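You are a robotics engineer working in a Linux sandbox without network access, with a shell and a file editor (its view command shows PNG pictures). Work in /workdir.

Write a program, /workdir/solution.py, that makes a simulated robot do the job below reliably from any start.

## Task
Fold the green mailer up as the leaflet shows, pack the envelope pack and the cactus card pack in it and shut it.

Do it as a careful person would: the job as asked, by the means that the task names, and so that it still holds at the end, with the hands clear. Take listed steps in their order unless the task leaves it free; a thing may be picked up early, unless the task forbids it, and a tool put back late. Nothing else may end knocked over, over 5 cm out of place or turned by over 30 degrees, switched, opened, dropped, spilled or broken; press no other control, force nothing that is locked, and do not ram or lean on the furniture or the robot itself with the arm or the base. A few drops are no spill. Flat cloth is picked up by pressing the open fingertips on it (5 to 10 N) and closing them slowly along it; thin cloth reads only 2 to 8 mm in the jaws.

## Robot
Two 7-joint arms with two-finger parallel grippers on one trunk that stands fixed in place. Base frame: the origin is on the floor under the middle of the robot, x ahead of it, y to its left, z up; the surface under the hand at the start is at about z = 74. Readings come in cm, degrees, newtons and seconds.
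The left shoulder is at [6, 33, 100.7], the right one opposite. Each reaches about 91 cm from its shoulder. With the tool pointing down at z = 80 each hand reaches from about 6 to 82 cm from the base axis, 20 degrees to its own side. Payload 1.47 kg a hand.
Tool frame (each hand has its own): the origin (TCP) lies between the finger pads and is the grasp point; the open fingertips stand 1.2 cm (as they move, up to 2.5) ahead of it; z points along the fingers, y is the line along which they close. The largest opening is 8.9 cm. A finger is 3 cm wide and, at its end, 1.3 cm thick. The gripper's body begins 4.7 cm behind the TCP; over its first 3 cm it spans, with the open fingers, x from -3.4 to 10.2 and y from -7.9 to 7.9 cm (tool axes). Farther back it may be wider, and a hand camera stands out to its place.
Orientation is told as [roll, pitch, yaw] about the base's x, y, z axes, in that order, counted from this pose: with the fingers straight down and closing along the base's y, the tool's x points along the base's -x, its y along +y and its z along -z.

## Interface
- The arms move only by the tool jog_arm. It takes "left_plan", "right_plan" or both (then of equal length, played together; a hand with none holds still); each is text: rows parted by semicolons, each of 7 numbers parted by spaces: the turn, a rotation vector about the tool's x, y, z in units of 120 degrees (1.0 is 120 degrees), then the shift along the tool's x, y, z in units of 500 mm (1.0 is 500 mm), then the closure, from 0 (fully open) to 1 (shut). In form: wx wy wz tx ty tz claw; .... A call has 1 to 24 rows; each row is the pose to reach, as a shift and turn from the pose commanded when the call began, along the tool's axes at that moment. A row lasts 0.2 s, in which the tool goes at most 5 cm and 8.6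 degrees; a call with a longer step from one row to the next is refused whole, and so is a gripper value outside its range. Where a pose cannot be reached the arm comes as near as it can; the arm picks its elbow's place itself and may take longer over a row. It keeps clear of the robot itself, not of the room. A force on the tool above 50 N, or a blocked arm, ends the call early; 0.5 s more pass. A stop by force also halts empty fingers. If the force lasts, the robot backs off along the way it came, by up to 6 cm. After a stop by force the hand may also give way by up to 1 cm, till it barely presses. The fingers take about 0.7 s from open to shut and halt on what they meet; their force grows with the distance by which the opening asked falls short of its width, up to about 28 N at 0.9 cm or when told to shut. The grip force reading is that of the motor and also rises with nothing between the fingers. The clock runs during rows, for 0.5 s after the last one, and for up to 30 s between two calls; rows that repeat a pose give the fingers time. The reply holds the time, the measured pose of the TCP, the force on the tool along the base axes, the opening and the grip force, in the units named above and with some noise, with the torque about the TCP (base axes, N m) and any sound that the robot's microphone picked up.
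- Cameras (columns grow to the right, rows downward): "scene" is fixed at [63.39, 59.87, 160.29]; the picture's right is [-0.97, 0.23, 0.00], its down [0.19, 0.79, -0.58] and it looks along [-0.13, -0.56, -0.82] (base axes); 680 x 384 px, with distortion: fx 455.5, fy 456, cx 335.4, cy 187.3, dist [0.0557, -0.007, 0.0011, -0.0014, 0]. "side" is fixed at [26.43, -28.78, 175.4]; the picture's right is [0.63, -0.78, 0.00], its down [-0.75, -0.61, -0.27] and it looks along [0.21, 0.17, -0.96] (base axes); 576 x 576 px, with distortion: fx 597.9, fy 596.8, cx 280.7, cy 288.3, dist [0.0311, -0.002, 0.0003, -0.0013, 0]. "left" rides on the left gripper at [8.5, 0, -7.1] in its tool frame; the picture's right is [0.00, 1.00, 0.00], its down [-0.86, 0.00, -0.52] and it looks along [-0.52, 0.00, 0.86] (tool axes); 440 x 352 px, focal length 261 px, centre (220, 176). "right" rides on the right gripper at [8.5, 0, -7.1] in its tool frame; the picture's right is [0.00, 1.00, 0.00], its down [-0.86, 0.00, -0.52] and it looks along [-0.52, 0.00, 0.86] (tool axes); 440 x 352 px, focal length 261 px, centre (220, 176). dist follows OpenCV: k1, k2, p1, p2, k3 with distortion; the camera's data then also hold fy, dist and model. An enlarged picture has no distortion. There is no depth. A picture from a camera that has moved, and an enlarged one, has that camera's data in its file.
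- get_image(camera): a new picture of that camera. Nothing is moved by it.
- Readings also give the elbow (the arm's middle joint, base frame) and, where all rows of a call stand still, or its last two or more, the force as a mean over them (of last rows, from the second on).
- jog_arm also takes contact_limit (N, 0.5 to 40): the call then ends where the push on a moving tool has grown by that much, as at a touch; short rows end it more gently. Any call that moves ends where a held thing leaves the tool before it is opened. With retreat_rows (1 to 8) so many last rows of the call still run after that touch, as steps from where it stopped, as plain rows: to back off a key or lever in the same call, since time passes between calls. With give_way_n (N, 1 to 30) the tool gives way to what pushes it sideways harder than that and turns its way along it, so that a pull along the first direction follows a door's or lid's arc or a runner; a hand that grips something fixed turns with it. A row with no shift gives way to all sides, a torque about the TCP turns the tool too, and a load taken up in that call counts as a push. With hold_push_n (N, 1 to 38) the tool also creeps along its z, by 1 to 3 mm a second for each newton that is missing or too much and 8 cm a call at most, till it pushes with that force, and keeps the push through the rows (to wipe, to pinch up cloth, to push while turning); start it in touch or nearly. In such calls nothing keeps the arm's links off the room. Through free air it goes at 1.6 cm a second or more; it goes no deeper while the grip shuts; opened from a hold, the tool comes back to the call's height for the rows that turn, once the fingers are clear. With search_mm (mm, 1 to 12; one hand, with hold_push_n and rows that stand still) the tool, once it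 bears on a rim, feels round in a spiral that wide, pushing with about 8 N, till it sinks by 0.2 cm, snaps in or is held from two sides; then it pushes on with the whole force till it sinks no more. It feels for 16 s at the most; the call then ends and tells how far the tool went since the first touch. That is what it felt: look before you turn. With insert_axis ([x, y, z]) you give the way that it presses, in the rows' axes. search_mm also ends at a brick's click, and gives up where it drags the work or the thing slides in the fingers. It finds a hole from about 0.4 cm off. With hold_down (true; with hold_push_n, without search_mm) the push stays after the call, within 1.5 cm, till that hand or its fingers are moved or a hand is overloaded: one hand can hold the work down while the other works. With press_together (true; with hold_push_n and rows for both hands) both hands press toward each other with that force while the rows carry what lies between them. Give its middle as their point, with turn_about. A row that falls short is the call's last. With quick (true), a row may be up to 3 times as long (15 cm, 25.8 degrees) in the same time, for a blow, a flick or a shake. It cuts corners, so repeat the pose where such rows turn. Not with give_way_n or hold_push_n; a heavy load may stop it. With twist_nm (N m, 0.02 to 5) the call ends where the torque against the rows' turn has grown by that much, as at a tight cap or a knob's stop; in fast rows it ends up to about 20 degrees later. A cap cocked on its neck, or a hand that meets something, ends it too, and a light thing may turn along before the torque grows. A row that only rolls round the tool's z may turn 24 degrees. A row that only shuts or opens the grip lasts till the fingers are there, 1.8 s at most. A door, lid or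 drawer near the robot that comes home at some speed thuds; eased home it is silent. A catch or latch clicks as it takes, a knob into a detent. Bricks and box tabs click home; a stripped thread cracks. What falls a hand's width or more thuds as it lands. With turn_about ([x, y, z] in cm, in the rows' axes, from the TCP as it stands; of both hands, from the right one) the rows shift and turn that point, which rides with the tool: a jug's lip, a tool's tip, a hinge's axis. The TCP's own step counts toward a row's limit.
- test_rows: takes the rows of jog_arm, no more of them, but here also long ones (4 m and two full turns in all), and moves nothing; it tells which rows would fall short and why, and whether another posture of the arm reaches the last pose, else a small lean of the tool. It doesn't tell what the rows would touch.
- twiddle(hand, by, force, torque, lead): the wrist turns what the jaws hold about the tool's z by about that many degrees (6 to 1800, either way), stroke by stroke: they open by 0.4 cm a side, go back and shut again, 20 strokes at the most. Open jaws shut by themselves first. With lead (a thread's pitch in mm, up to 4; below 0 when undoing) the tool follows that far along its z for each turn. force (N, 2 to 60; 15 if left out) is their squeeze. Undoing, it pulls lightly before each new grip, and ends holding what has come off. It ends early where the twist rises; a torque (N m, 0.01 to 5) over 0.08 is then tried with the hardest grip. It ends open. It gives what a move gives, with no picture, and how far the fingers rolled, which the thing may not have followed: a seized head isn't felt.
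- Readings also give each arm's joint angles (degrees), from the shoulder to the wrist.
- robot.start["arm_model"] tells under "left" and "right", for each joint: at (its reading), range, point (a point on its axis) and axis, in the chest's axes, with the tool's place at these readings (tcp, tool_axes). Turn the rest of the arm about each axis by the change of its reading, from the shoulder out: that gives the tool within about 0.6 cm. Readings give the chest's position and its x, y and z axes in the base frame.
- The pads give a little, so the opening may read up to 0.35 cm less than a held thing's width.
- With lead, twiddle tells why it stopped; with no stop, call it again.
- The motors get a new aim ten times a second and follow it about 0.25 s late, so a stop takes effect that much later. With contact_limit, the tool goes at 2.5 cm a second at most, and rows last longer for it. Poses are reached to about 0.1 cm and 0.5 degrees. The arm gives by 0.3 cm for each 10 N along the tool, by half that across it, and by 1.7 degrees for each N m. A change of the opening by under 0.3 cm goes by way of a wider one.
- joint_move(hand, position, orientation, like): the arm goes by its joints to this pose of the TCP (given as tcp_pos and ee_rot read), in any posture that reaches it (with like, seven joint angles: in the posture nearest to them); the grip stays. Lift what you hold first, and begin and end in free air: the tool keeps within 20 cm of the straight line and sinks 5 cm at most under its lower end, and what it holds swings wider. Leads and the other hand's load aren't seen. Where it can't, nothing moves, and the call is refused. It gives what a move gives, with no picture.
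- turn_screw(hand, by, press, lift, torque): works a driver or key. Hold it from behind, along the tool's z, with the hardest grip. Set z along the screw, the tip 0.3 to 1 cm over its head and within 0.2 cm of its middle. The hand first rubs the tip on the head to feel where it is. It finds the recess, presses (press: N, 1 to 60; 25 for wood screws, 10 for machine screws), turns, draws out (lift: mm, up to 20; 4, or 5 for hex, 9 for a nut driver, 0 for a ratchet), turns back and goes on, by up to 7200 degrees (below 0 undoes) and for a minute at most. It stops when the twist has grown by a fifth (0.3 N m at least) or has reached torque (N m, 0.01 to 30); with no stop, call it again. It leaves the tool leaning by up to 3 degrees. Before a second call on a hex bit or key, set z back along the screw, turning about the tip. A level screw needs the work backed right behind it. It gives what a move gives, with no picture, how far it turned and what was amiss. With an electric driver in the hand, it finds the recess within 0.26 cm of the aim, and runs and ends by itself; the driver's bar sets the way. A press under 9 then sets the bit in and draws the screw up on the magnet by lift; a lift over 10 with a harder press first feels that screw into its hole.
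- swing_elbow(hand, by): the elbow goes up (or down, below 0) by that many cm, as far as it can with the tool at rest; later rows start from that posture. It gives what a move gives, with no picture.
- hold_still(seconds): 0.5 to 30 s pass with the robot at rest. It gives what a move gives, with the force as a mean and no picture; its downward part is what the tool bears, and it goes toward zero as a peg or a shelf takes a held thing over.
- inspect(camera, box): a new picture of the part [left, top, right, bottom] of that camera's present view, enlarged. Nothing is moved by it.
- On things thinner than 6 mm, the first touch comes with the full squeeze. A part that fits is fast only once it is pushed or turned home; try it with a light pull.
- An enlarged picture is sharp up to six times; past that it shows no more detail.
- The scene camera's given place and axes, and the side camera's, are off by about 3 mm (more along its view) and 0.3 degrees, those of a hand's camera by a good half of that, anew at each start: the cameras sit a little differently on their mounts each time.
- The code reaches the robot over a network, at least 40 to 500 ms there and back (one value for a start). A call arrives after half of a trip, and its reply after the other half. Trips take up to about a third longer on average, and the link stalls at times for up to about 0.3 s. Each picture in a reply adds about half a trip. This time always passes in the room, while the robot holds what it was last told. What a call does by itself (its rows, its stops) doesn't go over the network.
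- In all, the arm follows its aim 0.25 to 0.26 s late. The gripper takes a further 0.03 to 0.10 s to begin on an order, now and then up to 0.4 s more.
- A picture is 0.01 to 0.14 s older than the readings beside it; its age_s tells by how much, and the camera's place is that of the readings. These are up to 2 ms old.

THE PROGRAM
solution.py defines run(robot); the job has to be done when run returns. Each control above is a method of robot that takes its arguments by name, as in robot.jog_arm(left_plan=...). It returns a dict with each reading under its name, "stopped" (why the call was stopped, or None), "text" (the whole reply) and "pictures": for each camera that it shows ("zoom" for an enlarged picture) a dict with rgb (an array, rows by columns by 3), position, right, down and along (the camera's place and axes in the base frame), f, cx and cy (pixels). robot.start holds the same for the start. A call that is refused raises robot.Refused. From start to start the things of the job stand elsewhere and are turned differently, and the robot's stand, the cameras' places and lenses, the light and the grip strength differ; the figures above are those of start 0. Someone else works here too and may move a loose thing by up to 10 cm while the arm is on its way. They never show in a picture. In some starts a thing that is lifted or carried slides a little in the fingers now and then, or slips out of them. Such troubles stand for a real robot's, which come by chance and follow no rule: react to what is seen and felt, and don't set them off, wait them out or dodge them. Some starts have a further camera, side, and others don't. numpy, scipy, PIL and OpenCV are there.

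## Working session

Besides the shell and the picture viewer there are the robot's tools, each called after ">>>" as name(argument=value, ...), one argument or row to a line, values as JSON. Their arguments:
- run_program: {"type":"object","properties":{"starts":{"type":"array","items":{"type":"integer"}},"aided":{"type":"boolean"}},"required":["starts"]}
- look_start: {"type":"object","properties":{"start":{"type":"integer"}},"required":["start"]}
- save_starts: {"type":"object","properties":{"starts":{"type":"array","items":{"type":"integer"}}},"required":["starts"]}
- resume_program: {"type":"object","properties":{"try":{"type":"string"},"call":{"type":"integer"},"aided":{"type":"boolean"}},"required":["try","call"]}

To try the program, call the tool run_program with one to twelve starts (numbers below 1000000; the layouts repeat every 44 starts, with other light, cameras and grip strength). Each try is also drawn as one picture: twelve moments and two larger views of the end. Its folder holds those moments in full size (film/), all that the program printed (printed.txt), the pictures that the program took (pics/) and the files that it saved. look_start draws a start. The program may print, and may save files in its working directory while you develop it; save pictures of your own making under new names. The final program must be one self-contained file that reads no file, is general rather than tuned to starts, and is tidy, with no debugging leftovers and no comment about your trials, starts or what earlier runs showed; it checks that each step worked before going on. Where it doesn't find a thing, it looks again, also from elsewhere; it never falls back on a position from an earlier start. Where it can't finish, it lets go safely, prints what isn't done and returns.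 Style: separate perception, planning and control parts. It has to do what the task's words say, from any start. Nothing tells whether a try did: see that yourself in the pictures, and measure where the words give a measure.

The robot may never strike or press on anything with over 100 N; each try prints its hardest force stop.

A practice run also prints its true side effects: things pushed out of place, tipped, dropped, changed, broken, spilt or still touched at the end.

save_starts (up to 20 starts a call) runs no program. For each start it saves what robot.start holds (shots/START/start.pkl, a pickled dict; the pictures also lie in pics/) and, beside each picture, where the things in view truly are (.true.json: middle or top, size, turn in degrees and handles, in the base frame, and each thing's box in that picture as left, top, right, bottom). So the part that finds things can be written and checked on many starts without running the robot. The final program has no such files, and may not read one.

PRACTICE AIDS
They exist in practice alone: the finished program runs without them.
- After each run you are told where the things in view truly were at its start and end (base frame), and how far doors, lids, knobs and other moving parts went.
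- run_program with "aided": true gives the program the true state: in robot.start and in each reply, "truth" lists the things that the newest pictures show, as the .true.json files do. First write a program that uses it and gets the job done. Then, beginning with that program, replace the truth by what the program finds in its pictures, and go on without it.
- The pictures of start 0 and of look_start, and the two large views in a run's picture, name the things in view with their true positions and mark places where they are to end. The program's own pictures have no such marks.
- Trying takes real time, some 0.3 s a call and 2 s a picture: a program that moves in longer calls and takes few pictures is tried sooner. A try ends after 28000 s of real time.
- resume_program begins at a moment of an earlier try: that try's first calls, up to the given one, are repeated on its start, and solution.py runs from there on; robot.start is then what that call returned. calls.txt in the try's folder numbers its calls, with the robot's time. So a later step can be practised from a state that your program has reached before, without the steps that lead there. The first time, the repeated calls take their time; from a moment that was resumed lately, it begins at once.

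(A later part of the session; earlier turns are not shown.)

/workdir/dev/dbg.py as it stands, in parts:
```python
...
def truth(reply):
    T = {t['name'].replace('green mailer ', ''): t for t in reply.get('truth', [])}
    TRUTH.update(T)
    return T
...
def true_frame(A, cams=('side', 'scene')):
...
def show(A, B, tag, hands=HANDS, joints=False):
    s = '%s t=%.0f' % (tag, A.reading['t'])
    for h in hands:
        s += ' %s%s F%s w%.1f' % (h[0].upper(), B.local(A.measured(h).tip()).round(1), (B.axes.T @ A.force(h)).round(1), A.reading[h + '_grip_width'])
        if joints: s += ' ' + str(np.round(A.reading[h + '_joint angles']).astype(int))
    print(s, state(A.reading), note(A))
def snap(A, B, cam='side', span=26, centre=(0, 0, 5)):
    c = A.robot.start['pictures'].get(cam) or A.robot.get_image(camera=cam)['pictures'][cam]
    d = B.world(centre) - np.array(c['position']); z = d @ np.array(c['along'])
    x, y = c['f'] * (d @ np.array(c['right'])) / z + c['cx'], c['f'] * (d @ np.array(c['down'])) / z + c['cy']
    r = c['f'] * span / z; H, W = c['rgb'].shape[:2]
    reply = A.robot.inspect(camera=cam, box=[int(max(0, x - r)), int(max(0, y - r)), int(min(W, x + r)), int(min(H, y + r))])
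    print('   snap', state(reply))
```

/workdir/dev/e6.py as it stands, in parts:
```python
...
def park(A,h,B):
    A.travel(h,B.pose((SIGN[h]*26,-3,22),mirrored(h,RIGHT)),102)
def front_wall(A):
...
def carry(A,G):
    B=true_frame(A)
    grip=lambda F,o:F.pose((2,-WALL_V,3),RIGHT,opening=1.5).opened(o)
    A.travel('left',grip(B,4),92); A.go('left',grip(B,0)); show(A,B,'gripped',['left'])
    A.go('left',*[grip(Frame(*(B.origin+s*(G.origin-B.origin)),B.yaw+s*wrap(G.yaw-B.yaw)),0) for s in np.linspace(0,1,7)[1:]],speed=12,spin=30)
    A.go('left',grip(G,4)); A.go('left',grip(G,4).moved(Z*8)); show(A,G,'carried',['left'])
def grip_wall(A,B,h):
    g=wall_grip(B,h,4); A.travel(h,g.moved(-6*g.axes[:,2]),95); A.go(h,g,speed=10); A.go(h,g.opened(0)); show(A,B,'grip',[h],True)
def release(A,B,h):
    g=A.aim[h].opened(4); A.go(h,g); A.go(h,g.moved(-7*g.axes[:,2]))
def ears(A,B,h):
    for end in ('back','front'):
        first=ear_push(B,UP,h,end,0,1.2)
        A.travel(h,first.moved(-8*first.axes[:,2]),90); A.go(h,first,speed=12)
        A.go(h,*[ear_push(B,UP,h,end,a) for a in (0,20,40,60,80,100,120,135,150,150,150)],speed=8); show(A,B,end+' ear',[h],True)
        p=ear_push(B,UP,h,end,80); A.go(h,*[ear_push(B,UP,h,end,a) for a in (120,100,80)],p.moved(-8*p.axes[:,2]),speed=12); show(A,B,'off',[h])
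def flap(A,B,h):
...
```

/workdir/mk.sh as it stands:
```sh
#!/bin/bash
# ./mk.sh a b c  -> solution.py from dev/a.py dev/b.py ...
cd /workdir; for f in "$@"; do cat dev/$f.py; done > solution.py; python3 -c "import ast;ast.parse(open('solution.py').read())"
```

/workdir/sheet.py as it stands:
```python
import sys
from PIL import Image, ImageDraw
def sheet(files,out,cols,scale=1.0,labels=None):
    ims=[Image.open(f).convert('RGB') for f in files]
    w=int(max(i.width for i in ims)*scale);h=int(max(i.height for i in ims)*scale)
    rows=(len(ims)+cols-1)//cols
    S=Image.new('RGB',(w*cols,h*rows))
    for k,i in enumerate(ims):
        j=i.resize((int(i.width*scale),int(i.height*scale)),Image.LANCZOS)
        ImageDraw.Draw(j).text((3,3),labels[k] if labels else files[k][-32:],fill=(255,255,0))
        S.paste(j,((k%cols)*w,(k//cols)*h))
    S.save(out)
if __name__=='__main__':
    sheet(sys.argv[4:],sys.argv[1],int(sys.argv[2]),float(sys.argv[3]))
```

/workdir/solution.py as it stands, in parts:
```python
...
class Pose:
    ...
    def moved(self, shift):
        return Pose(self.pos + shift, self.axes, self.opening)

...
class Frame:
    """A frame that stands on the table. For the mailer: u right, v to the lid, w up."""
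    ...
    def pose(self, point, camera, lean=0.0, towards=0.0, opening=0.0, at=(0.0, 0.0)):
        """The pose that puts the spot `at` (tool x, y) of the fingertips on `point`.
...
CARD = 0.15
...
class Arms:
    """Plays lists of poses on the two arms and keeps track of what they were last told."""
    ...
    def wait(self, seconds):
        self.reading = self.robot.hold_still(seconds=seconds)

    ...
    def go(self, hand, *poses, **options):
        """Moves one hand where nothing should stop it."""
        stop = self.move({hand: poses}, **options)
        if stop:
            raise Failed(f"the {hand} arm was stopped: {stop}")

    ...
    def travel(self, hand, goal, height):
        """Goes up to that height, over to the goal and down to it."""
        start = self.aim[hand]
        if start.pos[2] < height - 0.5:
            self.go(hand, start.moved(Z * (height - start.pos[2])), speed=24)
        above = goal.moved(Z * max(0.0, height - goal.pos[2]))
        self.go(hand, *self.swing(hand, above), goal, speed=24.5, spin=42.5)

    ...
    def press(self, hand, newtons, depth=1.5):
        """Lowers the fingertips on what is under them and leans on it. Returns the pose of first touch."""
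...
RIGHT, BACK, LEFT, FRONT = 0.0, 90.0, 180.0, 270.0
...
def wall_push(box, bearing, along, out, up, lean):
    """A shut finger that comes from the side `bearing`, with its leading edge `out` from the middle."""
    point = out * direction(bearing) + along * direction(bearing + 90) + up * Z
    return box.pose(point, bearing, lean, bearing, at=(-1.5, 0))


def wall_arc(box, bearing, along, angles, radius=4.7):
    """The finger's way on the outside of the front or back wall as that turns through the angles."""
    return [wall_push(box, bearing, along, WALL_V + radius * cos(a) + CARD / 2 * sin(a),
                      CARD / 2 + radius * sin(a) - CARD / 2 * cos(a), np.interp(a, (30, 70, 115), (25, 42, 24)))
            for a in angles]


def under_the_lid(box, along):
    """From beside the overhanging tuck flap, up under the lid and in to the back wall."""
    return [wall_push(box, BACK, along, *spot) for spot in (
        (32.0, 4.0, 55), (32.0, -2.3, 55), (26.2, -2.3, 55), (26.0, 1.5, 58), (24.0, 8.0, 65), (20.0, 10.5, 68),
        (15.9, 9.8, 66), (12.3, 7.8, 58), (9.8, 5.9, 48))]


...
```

```bash
cd /workdir && cat dev/plan.py dev/dbg.py dev/e6.py dev/e4.py
```

```text
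# ---------------------------------------------------------------- planning

RIGHT, BACK, LEFT, FRONT = 0.0, 90.0, 180.0, 270.0
OVERFOLD = 141.0


def direction(bearing):
    return np.array([cos(bearing), sin(bearing), 0.0])


def wall_push(box, bearing, along, out, up, lean):
    """A shut finger that comes from the side `bearing`, with its leading edge `out` from the middle."""
    point = out * direction(bearing) + along * direction(bearing + 90) + up * Z
    return box.pose(point, bearing, lean, bearing, at=(-1.5, 0))


def wall_arc(box, bearing, along, angles, radius=4.7):
    """The finger's way on the outside of the front or back wall as that turns through the angles."""
    return [wall_push(box, bearing, along, WALL_V + radius * cos(a) + CARD / 2 * sin(a),
                      CARD / 2 + radius * sin(a) - CARD / 2 * cos(a), np.interp(a, (30, 70, 115), (25, 42, 24)))
            for a in angles]


def under_the_lid(box, along):
    """From beside the overhanging tuck flap, up under the lid and in to the back wall."""
    return [wall_push(box, BACK, along, *spot) for spot in (
        (32.0, 4.0, 55), (32.0, -2.3, 55), (26.2, -2.3, 55), (26.0, 1.5, 58), (24.0, 8.0, 65), (20.0, 10.5, 68),
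        (15.9, 9.8, 66), (12.3, 7.8, 58), (9.8, 5.9, 48))]


SIGN = {"left": -1, "right": 1}
FINGER = np.array([(x, y * half, -back) for x in (-1.5, 1.5) for y in (-1, 1)
                   for half, back in ((0.65, 0.0), (1.25, 0.9), (1.25, 2.5))])


def mirrored(side, bearing):
    """Bearings are given for the mailer's right side."""
    return bearing if side == "right" else 180 - bearing


def against(box, angles, panel, spot, camera, lean, towards, gap=0.0):
    """A shut finger whose flank lies on the outer face of a panel, at that spot of the flat blank."""
    turn, shift = folded(angles)[panel]
    outward = -turn[:, 2]
    axes = box.axes.T @ box.pose((0, 0, 0), camera, lean, towards).axes
    standoff = -(FINGER @ axes.T @ outward).min() + CARD / 2 + gap
    return box.pose(turn[:, :2] @ spot + shift + standoff * outward, camera, lean, towards)


def ear_push(box, angles, side, end, angle, gap=0.0):
    name = f"{side} {end} ear"
    if end == "front":
        spot, camera, lean, towards = (EAR_U + 3.4, -8.8), -30.0, 10.0, 10.0
    else:
        spot = (EAR_U + np.interp(angle, (0, 90), (4.2, 3.2)), 8.7)
        camera = towards = np.interp(angle, (0, 60, 150), (0, -25, -58))
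        lean = np.interp(angle, (0, 60, 150), (44, 42, 30))
    return against(box, {**angles, name: angle}, name, (SIGN[side] * spot[0], spot[1]),
                   mirrored(side, camera), lean, mirrored(side, towards), gap)


def wall_grip(box, side, opening=0.0):
    """The jaws across the front wall, near that side's end of it."""
    outward = mirrored(side, RIGHT)
    return box.pose((SIGN[side] * 4.3, -WALL_V, 3.0), outward, 26, outward, 1.5).opened(opening)


def rocked(box, pose, side, angle):
    """A pose carried along as the box is rocked about the foot of that side."""
    foot, turn = box.world((SIGN[side] * SIDE_U, 0, 0)), rot(box.axes[:, 1], SIGN[side] * angle)
    return Pose(foot + turn @ (pose.pos - foot), turn @ pose.axes, pose.opening)


def flap_pose(box, side, out, up, lean, opening, finger):
    """The jaws across a side flap; the place is that of the tip of the "inner" or the "outer" finger."""
    sign = SIGN[side]
    upright = box.pose((0, 0, 0), BACK, 6, FRONT).axes
    axes = rot(box.axes[:, 1], sign * lean) @ upright
    edge = sign * (opening / 2 if finger == "outer" else -opening / 2 - 0.65)
    return Pose(box.world((sign * out, -2.6, up)) - axes @ (0, edge, tip_ahead(opening)), axes, opening)


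def flap_lift(box, side):
    return [flap_pose(box, side, *spot, "inner") for spot in (
        (24.0, 1.9, 35, 0), (19.4, 1.9, 35, 0), (18.2, 4.5, 42, 0), (16.0, 6.8, 50, 1.5), (13.0, 8.0, 55, 4.0))]


def flap_roll(box, side):
    return [flap_pose(box, side, *spot, "outer") for spot in (
        (12.3, 3.8, 58, 4.6), (9.35, 3.8, 58, 4.6), (9.3, 4.2, 30, 4.0), (9.3, 3.6, 10, 3.6), (9.3, 2.6, 0, 2.4),
        (9.3, 2.4, 0, 1.2))]


np.set_printoptions(precision=2, suppress=True, linewidth=200)
TRUTH = {}
def truth(reply):
    T = {t['name'].replace('green mailer ', ''): t for t in reply.get('truth', [])}
    TRUTH.update(T)
    return T
def short(n): return ''.join(w[0] for w in n.split()) if ' ' in n else n
def state(reply):
    T = truth(reply); m = T.get('green mailer', {})
    return '%s %s %s ' % (m.get('centre'), m.get('yaw'), m.get('tilt')) + ' '.join('%s=%.0f' % (short(n), t['now']) for n, t in T.items() if abs(t.get('now', 0)) > .9)
def true_frame(A, cams=('side', 'scene')):
    for cam in cams:
        try: T = truth(A.robot.get_image(camera=cam))
        except A.robot.Refused: continue
        if 'green mailer' in T: break
    m = T['green mailer']; yaw = m['yaw']
    for n, off in (('back wall', 0), ('front wall', 180), ('left outer wall', -90), ('right outer wall', 90)):
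        if n in T and min(abs(T[n]['axis'][0]), abs(T[n]['axis'][1])) < .5:
            yaw = wrap(math.degrees(math.atan2(T[n]['axis'][1], T[n]['axis'][0])) + off); break
    return Frame(m['centre'][0], m['centre'][1], 74.0, yaw)
def note(A):
    return ' | '.join(l[:140] for l in A.reading['text'].split('\n') if not l.startswith(('t:', 'left_', 'right_', 'chest')) and 'joints allow' not in l and l.strip())
def show(A, B, tag, hands=HANDS, joints=False):
    s = '%s t=%.0f' % (tag, A.reading['t'])
    for h in hands:
        s += ' %s%s F%s w%.1f' % (h[0].upper(), B.local(A.measured(h).tip()).round(1), (B.axes.T @ A.force(h)).round(1), A.reading[h + '_grip_width'])
        if joints: s += ' ' + str(np.round(A.reading[h + '_joint angles']).astype(int))
    print(s, state(A.reading), note(A))
def snap(A, B, cam='side', span=26, centre=(0, 0, 5)):
    c = A.robot.start['pictures'].get(cam) or A.robot.get_image(camera=cam)['pictures'][cam]
    d = B.world(centre) - np.array(c['position']); z = d @ np.array(c['along'])
    x, y = c['f'] * (d @ np.array(c['right'])) / z + c['cx'], c['f'] * (d @ np.array(c['down'])) / z + c['cy']
    r = c['f'] * span / z; H, W = c['rgb'].shape[:2]
    reply = A.robot.inspect(camera=cam, box=[int(max(0, x - r)), int(max(0, y - r)), int(min(W, x + r)), int(min(H, y + r))])
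    print('   snap', state(reply))

UP = {'back': 81, 'front': 90}
def park(A,h,B):
    A.travel(h,B.pose((SIGN[h]*26,-3,22),mirrored(h,RIGHT)),102)
def front_wall(A):
    B=true_frame(A)
    hold=B.pose((9.5,1.4,CARD),FRONT,6,FRONT,FULL_OPENING)
    A.travel('left',hold.moved(Z*.8),103); A.press('left',22); show(A,B,'hold',joints=True)
    u=3
    A.travel('right',wall_push(B,FRONT,-u,13.0,.8,0),88)
    for k in range(2):
        A.go('right',wall_push(B,FRONT,-u,12.8+.5*k,.6,0),speed=8)
        t=A.press('right',0); z=B.local(t.tip())[2]; show(A,B,'down',['right'])
        print(A.move({'right':[wall_push(B,FRONT,-u,11.55-.15*k,z,0)]*3},speed=2.5,hold_push_n=2)); show(A,B,'slid')
        r=5.65-.15*k
        A.go('right',*[wall_push(B,FRONT,-u,WALL_V+r*cos(a),z+r*sin(a),0) for a in range(5,46,5)],speed=4); show(A,B,'arc')
        A.go('right',wall_push(B,FRONT,-u,13.5,4,0),speed=8); show(A,B,'off',['right'])
    u=-6
    A.go('right',wall_push(B,FRONT,u,14,2.5,25),wall_push(B,FRONT,u,13,1.6,25),wall_push(B,FRONT,u,10.4,1.6,25),speed=6); show(A,B,'under',['right'])
    for a in ((30,45,60),(70,80,90,100,110,120),(130,136,141,141,141)):
        A.go('right',*wall_arc(B,FRONT,u,a),speed=6); show(A,B,'arc%d'%a[-1],['right'])
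    A.wait(20); show(A,B,'held')
    A.go('right',*wall_arc(B,FRONT,u,(130,110,90,75)),wall_push(B,FRONT,u,13,5,42),speed=10); show(A,B,'back',['right'])
    A.go('left',A.aim['left'].moved(Z*12))
    A.travel('right',Frame(35,-30,74,0).pose((0,0,22),270),96)
def carry(A,G):
    B=true_frame(A)
    grip=lambda F,o:F.pose((2,-WALL_V,3),RIGHT,opening=1.5).opened(o)
    A.travel('left',grip(B,4),92); A.go('left',grip(B,0)); show(A,B,'gripped',['left'])
    A.go('left',*[grip(Frame(*(B.origin+s*(G.origin-B.origin)),B.yaw+s*wrap(G.yaw-B.yaw)),0) for s in np.linspace(0,1,7)[1:]],speed=12,spin=30)
    A.go('left',grip(G,4)); A.go('left',grip(G,4).moved(Z*8)); show(A,G,'carried',['left'])
def grip_wall(A,B,h):
    g=wall_grip(B,h,4); A.travel(h,g.moved(-6*g.axes[:,2]),95); A.go(h,g,speed=10); A.go(h,g.opened(0)); show(A,B,'grip',[h],True)
def release(A,B,h):
    g=A.aim[h].opened(4); A.go(h,g); A.go(h,g.moved(-7*g.axes[:,2]))
def ears(A,B,h):
    for end in ('back','front'):
        first=ear_push(B,UP,h,end,0,1.2)
        A.travel(h,first.moved(-8*first.axes[:,2]),90); A.go(h,first,speed=12)
        A.go(h,*[ear_push(B,UP,h,end,a) for a in (0,20,40,60,80,100,120,135,150,150,150)],speed=8); show(A,B,end+' ear',[h],True)
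        p=ear_push(B,UP,h,end,80); A.go(h,*[ear_push(B,UP,h,end,a) for a in (120,100,80)],p.moved(-8*p.axes[:,2]),speed=12); show(A,B,'off',[h])
def flap(A,B,h):
    o=other(h); g=A.aim[o]; lift=flap_lift(B,h)
    A.travel(h,lift[0].moved(Z*5),92); A.go(h,lift[0],speed=8)
    A.go(o,rocked(B,g,o,11),speed=5,spin=15); show(A,B,'rocked')
    A.go(h,lift[1],speed=8); show(A,B,'under',[h])
    A.move({h:[lift[2]],o:[g]},speed=5,spin=15); show(A,B,'down')
    for p in lift[3:]+flap_roll(B,h):
        A.go(h,p,speed=6,spin=30); show(A,B,'flap',[h])
    snap(A,B,span=16)
    A.go(h,flap_pose(B,h,9.05,2.4,0,0.5,'outer').opened(0)); A.wait(.5); show(A,B,'pinch')
    A.go(h,A.aim[h].opened(3)); A.go(h,A.aim[h].moved(Z*8)); show(A,B,'off',[h])
    snap(A,B,span=16)
def run(robot):
    A=Arms(robot); truth(robot.start); B=true_frame(A)
    A.go('right',A.aim['right'].moved(Z*3),A.aim['right'].moved(B.axes@(0,-12,10)))
    A.go('left',wall_push(B,BACK,2,22,10,42))
    front_wall(A)
    carry(A,Frame(42,10,74,-90))
    B=true_frame(A); park(A,'left',B)
    grip_wall(A,B,'right'); B=true_frame(A); ears(A,B,'left'); release(A,B,'right'); park(A,'right',B)
    B=true_frame(A); grip_wall(A,B,'left'); B=true_frame(A); ears(A,B,'right'); snap(A,B,span=16)
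    flap(A,B,'right')

def peek(A,B,tag):
    r=A.robot.get_image(camera='side'); print('   ',tag,state(r))
def drag(A,goal):
    for k in range(6):
        B=true_frame(A); turn=wrap(goal.yaw-B.yaw); print('drag',B.origin,B.yaw)
        if abs(turn)<5 and np.linalg.norm(B.origin-goal.origin)<.8: return B
        at=(0,17.5,CARD) if abs(turn)>25 else (0,9,CARD)
        share=min(1,50/max(abs(turn),1))
        mid=Frame(*(B.origin+share*(goal.origin-B.origin)),B.yaw+share*turn)
        cam=min((90,270),key=lambda c:abs(wrist_twist('left',B.pose(at,c+turn*share*.7))))
        p=B.pose(at,cam,opening=FULL_OPENING)
        A.travel('left',p.moved(Z*.6),80); A.press('left',10); dz=A.aim['left'].pos[2]-p.pos[2]
        path=[]
        for s in np.linspace(0,1,7)[1:]:
            G=Frame(*(B.origin+s*share*(goal.origin-B.origin)),B.yaw+s*share*turn)
            path.append(Pose(p.pos+1.15*(G.pose(at,cam,opening=FULL_OPENING).pos-p.pos)+Z*dz,rot(Z,1.4*s*share*turn)@p.axes,FULL_OPENING))
        print(A.move({'left':path},speed=5,spin=25,hold_push_n=10))
        A.go('left',A.aim['left'].moved(Z*3))
    return true_frame(A)
def run(robot):
    A=Arms(robot); truth(robot.start); B=true_frame(A)
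    e,L=(30,39) if abs(B.yaw)<10 else (25,39)
    A.travel('right',Frame(35,-30,74,0).pose((0,0,25),270),100)
    goal=Frame(max(e+10,39.5),L-23.7,74,0)
    B=drag(A,goal); print(B.origin,B.yaw,goal.origin)
    path=under_the_lid(B,2)
    A.travel('left',path[0],92); show(A,B,'ready',joints=True)
    hold=B.pose((-2,-5.3,CARD),FRONT,32,FRONT,6.0,at=(1.5,0))
    A.travel('right',hold.moved(Z*.8),90); A.press('right',15); show(A,B,'hold',joints=True)
    for p in path[1:]:
        A.go('left',p,speed=10); show(A,B,'lid',['left'])
    for a in ((70,80,90),(100,110,120),(130,136,141,141,141)):
        A.go('left',*wall_arc(B,BACK,2,a),speed=6); show(A,B,'arc%d'%a[-1])
    snap(A,B); A.wait(20); show(A,B,'held')
    A.go('left',*wall_arc(B,BACK,2,(130,110,90,75)),wall_push(B,BACK,2,13,5,42),speed=10); show(A,B,'back')
    A.go('right',A.aim['right'].moved(Z*3),A.aim['right'].moved(B.axes@(0,-12,10)))
    snap(A,B)
    A.go('left',wall_push(B,BACK,2,22,10,42))
    B=true_frame(A)
    hold=B.pose((9.5,1.4,CARD),FRONT,6,FRONT,FULL_OPENING)
    A.travel('left',hold.moved(Z*.8),103); A.press('left',22); show(A,B,'hold',joints=True)
    u=-3
    A.travel('right',wall_push(B,FRONT,u,13.0,.8,0),88)
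    for k in range(2):
        A.go('right',wall_push(B,FRONT,u,12.8+.5*k,.6,0),speed=8)
        t=A.press('right',0); z=B.local(t.tip())[2]; show(A,B,'down',['right'])
        print(A.move({'right':[wall_push(B,FRONT,u,11.55-.15*k,z,0)]*1+[wall_push(B,FRONT,u,11.55-.15*k,z,0)]*2},speed=2.5,hold_push_n=2)); show(A,B,'slid')
        r=5.65-.15*k
        A.go('right',*[wall_push(B,FRONT,u,WALL_V+r*cos(a),z+r*sin(a),0) for a in range(5,46,5)],speed=4); show(A,B,'arc')
        A.go('right',wall_push(B,FRONT,u,13.5,4,0),speed=8); show(A,B,'off',['right'])
    u=-6
    A.go('right',wall_push(B,FRONT,u,14,2.5,25),wall_push(B,FRONT,u,13,1.6,25),wall_push(B,FRONT,u,10.4,1.6,25),speed=6); show(A,B,'under')
    for a in ((30,45,60),(70,80,90),(100,110,120),(130,136,141,141,141)):
        A.go('right',*wall_arc(B,FRONT,u,a),speed=6); show(A,B,'arc%d'%a[-1])
    snap(A,B); A.wait(20); show(A,B,'held')
    A.go('right',*wall_arc(B,FRONT,u,(130,110,90,75)),wall_push(B,FRONT,u,13,5,42),speed=10); show(A,B,'back')
    A.go('left',A.aim['left'].moved(Z*25)); snap(A,B)
```

View /workdir/runs/017_start10/film.png

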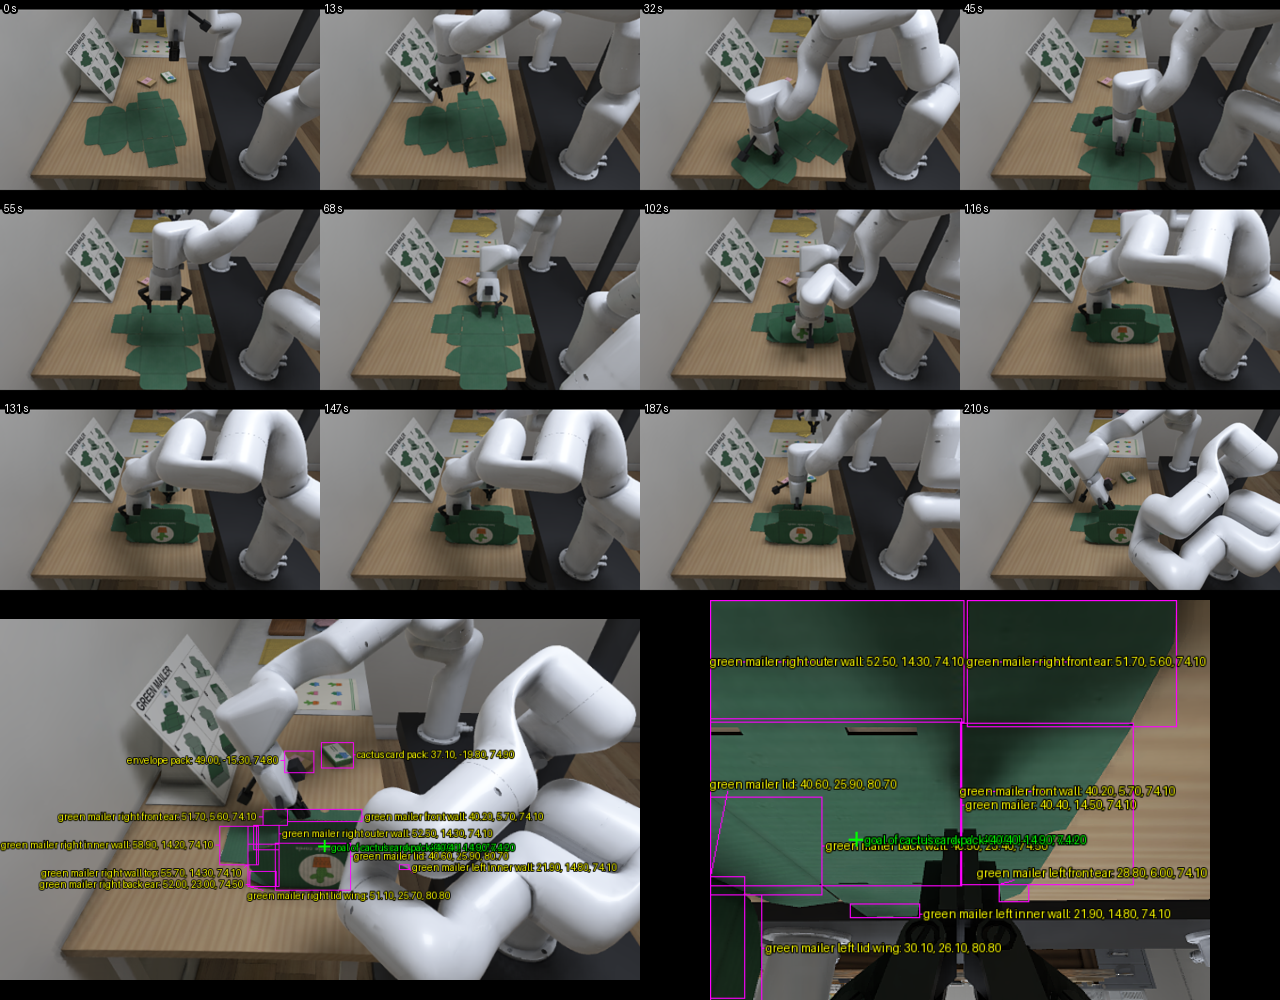

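```bash
cd /workdir && sed -n 48,75p runs/017_start10/calls.txt | cut -c1-260; ls runs/017_start10/film; ls start0/pics; tail -30 runs/016_start10/printed.txt | cut -c1-250
```

```text
48 78.3 s jog_arm
49 79.9 s jog_arm
50 81.0 s jog_arm
51 81.9 s jog_arm
52 81.9 s inspect
53 102.5 s hold_still
54 104.4 s jog_arm
55 104.5 s get_image
56 106.2 s jog_arm
57 107.2 s jog_arm
58 107.2 s get_image
59 108.6 s jog_arm
60 112.1 s jog_arm
61 116.4 s jog_arm
62 118.0 s jog_arm
63 119.5 s jog_arm
64 120.9 s jog_arm
65 121.6 s jog_arm
66 123.8 s jog_arm
67 124.5 s jog_arm
68 126.1 s jog_arm
69 127.4 s jog_arm
70 128.5 s jog_arm
71 129.7 s jog_arm
72 130.8 s jog_arm
73 132.4 s jog_arm
74 134.7 s jog_arm
75 136.0 s jog_arm
00_0s.png
01_13s.png
02_32s.png
03_45s.png
04_55s.png
05_68s.png
06_102s.png
07_116s.png
08_131s.png
09_147s.png
10_187s.png
11_210s.png
000_left.json
000_left.png
000_right.json
000_right.png
000_scene.json
000_scene.png
000_side.json
000_side.png
None
drag [39.6 15.1 74. ] 1.1457628381751022
[39.6 15.1 74. ] 1.1457628381751022 [39.5 15.3 74. ]
ready t=61 L[-2.2 32.8  2.7] F[-0.  -0.1  0.7] w0.0 [ 102  -34 -150  121   20   74   31] R[ -5.5 -45.   24.9] F[ 0.8 -0.5 -0.9] w0.0 [-140   42  154  141  -17   78  114] [39.6, 15.1, 74.1] 1.0 0  
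hold t=69 L[-2.4 32.7  2.8] F[ 0.2 -0.1 -0.1] w0.0 [ 102  -33 -150  121   20   73   31] R[-2.2 -4.1  0.9] F[-1.4 -2.5 11.3] w6.1 [-100  -28  149  125   89   32   64] [39.6, 15.2, 74.1] 1.0 0  
lid t=70 L[-2.2 32.9 -3.7] F[-1.4  0.3 -0.5] w0.0 [39.6, 15.2, 74.1] 1.0 0  
lid t=71 L[-2.4 27.  -3.7] F[ 0.2 -0.6 -0.5] w0.0 [39.6, 15.2, 74.1] 1.0 0  
lid t=72 L[-2.1 26.7  0.4] F[ 0.5 -0.8 -0.9] w0.0 [39.6, 15.2, 74.1] 1.0 0 lid=4 bw=5 
lid t=74 L[-2.1 24.5  6.6] F[ 0.7  0.7 -1.1] w0.0 [39.6, 15.2, 74.6] 1.0 5 tf=2 fw=5 lid=8 bw=10 
lid t=75 L[-2.1 20.5  9.1] F[ 0.5 -0.   0.1] w0.0 [39.6, 15.1, 75.1] 1.0 10 tf=1 fw=10 lid=10 bw=14 
lid t=76 L[-2.  16.4  8.4] F[0.5 0.9 0. ] w0.0 [39.7, 15.0, 75.5] 1.0 14 lid=9 fw=14 bw=16 
lid t=77 L[-2.2 12.9  6.6] F[ 0.   0.1 -1.2] w0.0 [39.7, 15.2, 74.6] 1.0 5 lid=7 fw=5 bw=40 
lid t=78 L[-2.2 10.7  4.8] F[ 1.1  1.4 -0.1] w0.0 [39.7, 15.2, 74.5] 1.0 4 fw=4 lid=10 bw=48 
arc90 t=80 L[-2.2  7.1  4. ] F[-0.3  2.2  0.1] w0.0 R[-2.1 -3.9  0.8] F[-0.7 -1.8 10.8] w6.1 [39.7, 15.2, 74.1] 1.0 0 bw=91 fw=1 
arc120 t=81 L[-2.2  4.7  3.6] F[-0.6  2.3  0.3] w0.0 R[-2.1 -3.9  0.8] F[-1.6 -2.8 11.9] w6.1 [39.7, 15.2, 74.1] 1.0 0 bw=123 fw=1 
arc141 t=82 L[-2.1  3.7  2.5] F[-2.7  4.5  5.6] w0.0 R[-2.1 -3.9  0.8] F[-1.3 -3.  11.8] w6.1 [39.7, 15.2, 74.1] 1.0 0 bw=140 fw=1 lid=-15 lbe=-4 tf=-2 rbe=-4 
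   snap [39.7, 15.2, 74.1] 1.0 0 bw=140 fw=1 lid=-15 lbe=-4 tf=-2 rbe=-4
held t=103 L[-2.1  3.7  2.5] F[-1.8  4.   4.7] w0.0 R[-2.1 -3.9  0.8] F[-1.3 -3.  11.8] w6.1 [39.7, 15.2, 74.1] 1.0 0 bw=140 fw=1 lid=-15 lbe=-4 tf=-2 rbe=-4 
back t=105 L[-2.2 14.2  4.1] F[ 0.6 -0.8  0.6] w0.0 R[-2.1 -3.9  0.8] F[-0.5 -1.7 12.3] w6.1 [39.7, 15.2, 74.1] 1.0 0 fw=1 bw=80 lbe=-1 tf=-1 
Traceback (most recent call last):
  File "solution.py", line 405, in run
    A.go('right',A.aim['right'].moved(Z*3),A.aim['right'].moved(B.axes@(0,-12,10)))
    ~~~~^^^^^^^^^^^^^^^^^^^^^^^^^^^^^^^^^^^^^^^^^^^^^^^^^^^^^^^^^^^^^^^^^^^^^^^^^^^
  File "solution.py", line 219, in go
    raise Failed(f"the {hand} arm was stopped: {stop}")
<run_path>.Failed: the right arm was stopped: stopped in row 3 (right hand): the held thing left the tool; the commanded pose is now the measured one
```

```bash
cd /workdir && python3 sheet.py v/a.png 2 1 runs/017_start10/film/04_55s.png runs/017_start10/film/05_68s.png runs/017_start10/film/06_102s.png runs/017_start10/film/07_116s.png; ls runs/016_start10/film; cat runs/016_start10/calls.txt | tr '\n' ';' | cut -c1-1500; echo; cat runs/017_start10/calls.txt | head -55 | tr '\n' ';'
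```

```text
00_0s.png
01_7s.png
02_18s.png
03_26s.png
04_31s.png
05_44s.png
06_50s.png
07_64s.png
08_70s.png
09_76s.png
10_103s.png
11_106s.png
1 0.1 s get_image;2 3.6 s jog_arm;3 7.2 s jog_arm;4 8.9 s jog_arm;5 9.0 s get_image;6 12.6 s jog_arm;7 15.5 s jog_arm;8 16.8 s jog_arm;9 17.9 s jog_arm;10 19.1 s jog_arm;11 20.2 s jog_arm;12 25.6 s jog_arm;13 26.5 s jog_arm;14 27.3 s jog_arm;15 27.3 s get_image;16 28.1 s jog_arm;17 29.8 s jog_arm;18 31.3 s jog_arm;19 32.7 s jog_arm;20 33.8 s jog_arm;21 38.0 s jog_arm;22 39.0 s jog_arm;23 39.8 s jog_arm;24 39.8 s get_image;25 40.6 s jog_arm;26 44.2 s jog_arm;27 47.1 s jog_arm;28 48.5 s jog_arm;29 49.7 s jog_arm;30 50.9 s jog_arm;31 52.6 s jog_arm;32 53.4 s jog_arm;33 53.4 s get_image;34 54.6 s jog_arm;35 58.1 s jog_arm;36 61.1 s jog_arm;37 64.0 s jog_arm;38 65.8 s jog_arm;39 67.1 s jog_arm;40 68.8 s jog_arm;41 70.1 s jog_arm;42 71.3 s jog_arm;43 72.2 s jog_arm;44 73.6 s jog_arm;45 74.8 s jog_arm;46 76.0 s jog_arm;47 77.0 s jog_arm;48 77.9 s jog_arm;49 79.5 s jog_arm;50 80.7 s jog_arm;51 82.2 s jog_arm;52 82.3 s inspect;53 102.9 s hold_still;54 104.8 s jog_arm;55 105.9 s jog_arm;

1 0.1 s get_image;2 3.6 s jog_arm;3 7.2 s jog_arm;4 8.9 s jog_arm;5 9.0 s get_image;6 12.7 s jog_arm;7 15.5 s jog_arm;8 16.9 s jog_arm;9 18.1 s jog_arm;10 19.2 s jog_arm;11 20.3 s jog_arm;12 25.7 s jog_arm;13 26.6 s jog_arm;14 27.4 s jog_arm;15 27.4 s get_image;16 28.2 s jog_arm;17 30.0 s jog_arm;18 32.3 s jog_arm;19 33.6 s jog_arm;20 34.8 s jog_arm;21 38.9 s jog_arm;22 39.9 s jog_arm;23 40.6 s jog_arm;24 40.7 s get_image;25 41.5 s jog_arm;26 45.1 s jog_arm;27 48.0 s jog_arm;28 49.1 s jog_arm;29 50.3 s jog_arm;30 51.4 s jog_arm;31 53.2 s jog_arm;32 54.1 s jog_arm;33 54.2 s get_image;34 55.3 s jog_arm;35 58.9 s jog_arm;36 61.8 s jog_arm;37 64.8 s jog_arm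;38 66.4 s jog_arm;39 68.2 s jog_arm;40 69.4 s jog_arm;41 70.7 s jog_arm;42 71.8 s jog_arm;43 72.8 s jog_arm;44 74.1 s jog_arm;45 75.3 s jog_arm;46 76.5 s jog_arm;47 77.4 s jog_arm;48 78.3 s jog_arm;49 79.9 s jog_arm;50 81.0 s jog_arm;51 81.9 s jog_arm;52 81.9 s inspect;53 102.5 s hold_still;54 104.4 s jog_arm;55 104.5 s get_image;
```

View /workdir/v/a.png

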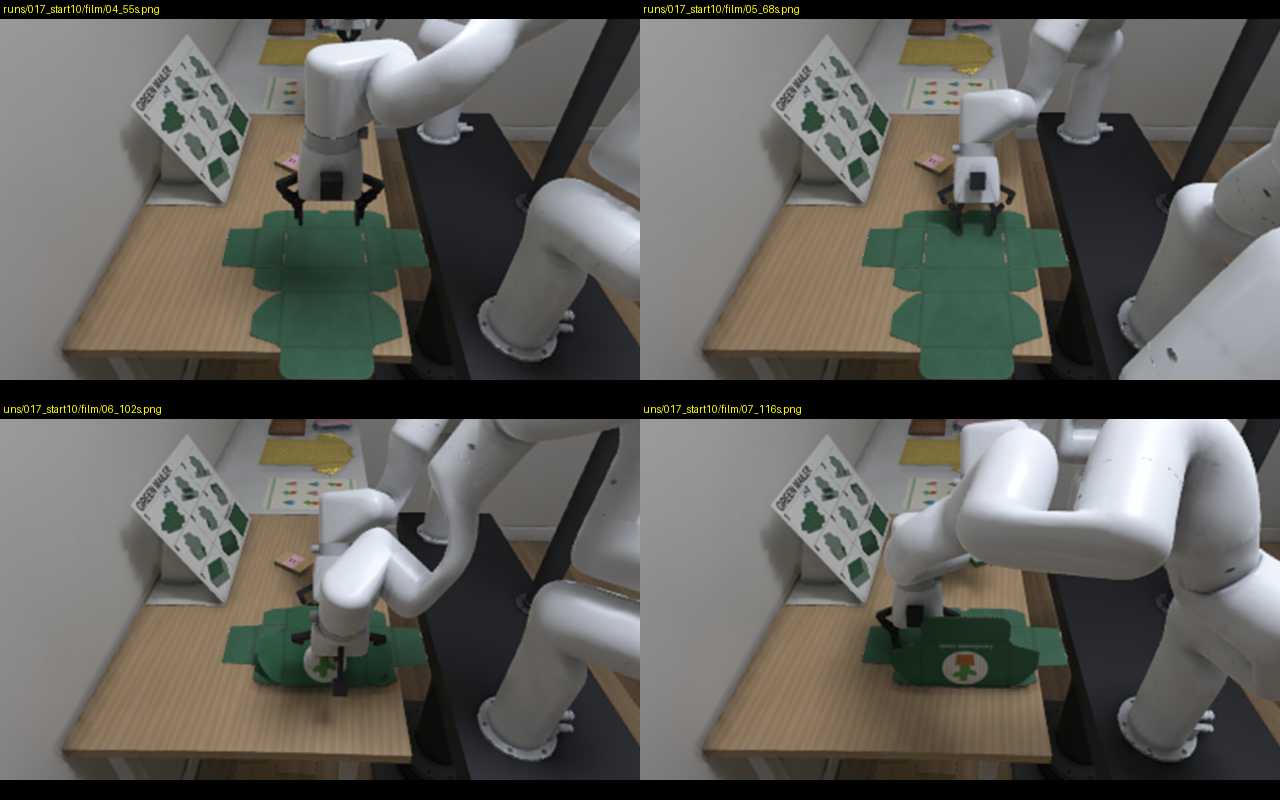

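```bash
cd /workdir && sed -i "s/and 'joints allow' not in l/and 'joints allow' not in l and 'stops so far' not in l/" dev/dbg.py && python3 - <<'E'
s=open('dev/e6.py').read()
head=s[:s.index('def run(robot)')]
e4=open('dev/e4.py').read()
drag=e4[e4.index('def drag'):e4.index('def run(robot)')]
open('dev/st.py','w').write(drag+'''
def back_wall(A):
    B=true_frame(A)
    path=under_the_lid(B,2)
    A.travel('left',path[0],92)
    hold=B.pose((-2,-4.9,CARD),FRONT,32,FRONT,6.0,at=(1.5,0))
    A.travel('right',hold.moved(Z*.8),90); A.press('right',16); show(A,B,'hold',joints=True)
    for p in path[1:]:
        A.go('left',p,speed=10); show(A,B,'lid',['left'])
    for a in ((70,80,90),(100,110,120),(130,136,141,141,141)):
        A.go('left',*wall_arc(B,BACK,2,a),speed=6); show(A,B,'arc%d'%a[-1])
    A.wait(20)
    A.go('left',*wall_arc(B,BACK,2,(130,110,90,75)),wall_push(B,BACK,2,13,5,42),speed=10); show(A,B,'back')
    A.go('right',A.aim['right'].moved(Z*3),A.aim['right'].moved(B.axes@(0,-12,10)))
    A.go('left',wall_push(B,BACK,2,22,10,42))
'''+head)
open('dev/e7.py','w').write('''
def run(robot):
    A=Arms(robot); truth(robot.start); B=true_frame(A)
    e,L=(30,39) if abs(B.yaw)<10 else (25,39)
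    A.travel('right',Frame(35,-30,74,0).pose((0,0,25),270),100)
    drag(A,Frame(max(e+10,39.5),L-23.7,74,0))
    back_wall(A)
    front_wall(A)
    carry(A,Frame(42,10,74,-90))
    B=true_frame(A); park(A,'left',B)
    grip_wall(A,B,'right'); B=true_frame(A); ears(A,B,'left'); release(A,B,'right'); park(A,'right',B)
    B=true_frame(A); grip_wall(A,B,'left'); B=true_frame(A); ears(A,B,'right'); snap(A,B,span=16)
    flap(A,B,'right')
''')
E
./mk.sh geo ctl plan dbg st e7; python3 -c "import ast;ast.parse(open('solution.py').read())"
```

```text
(no output)
```

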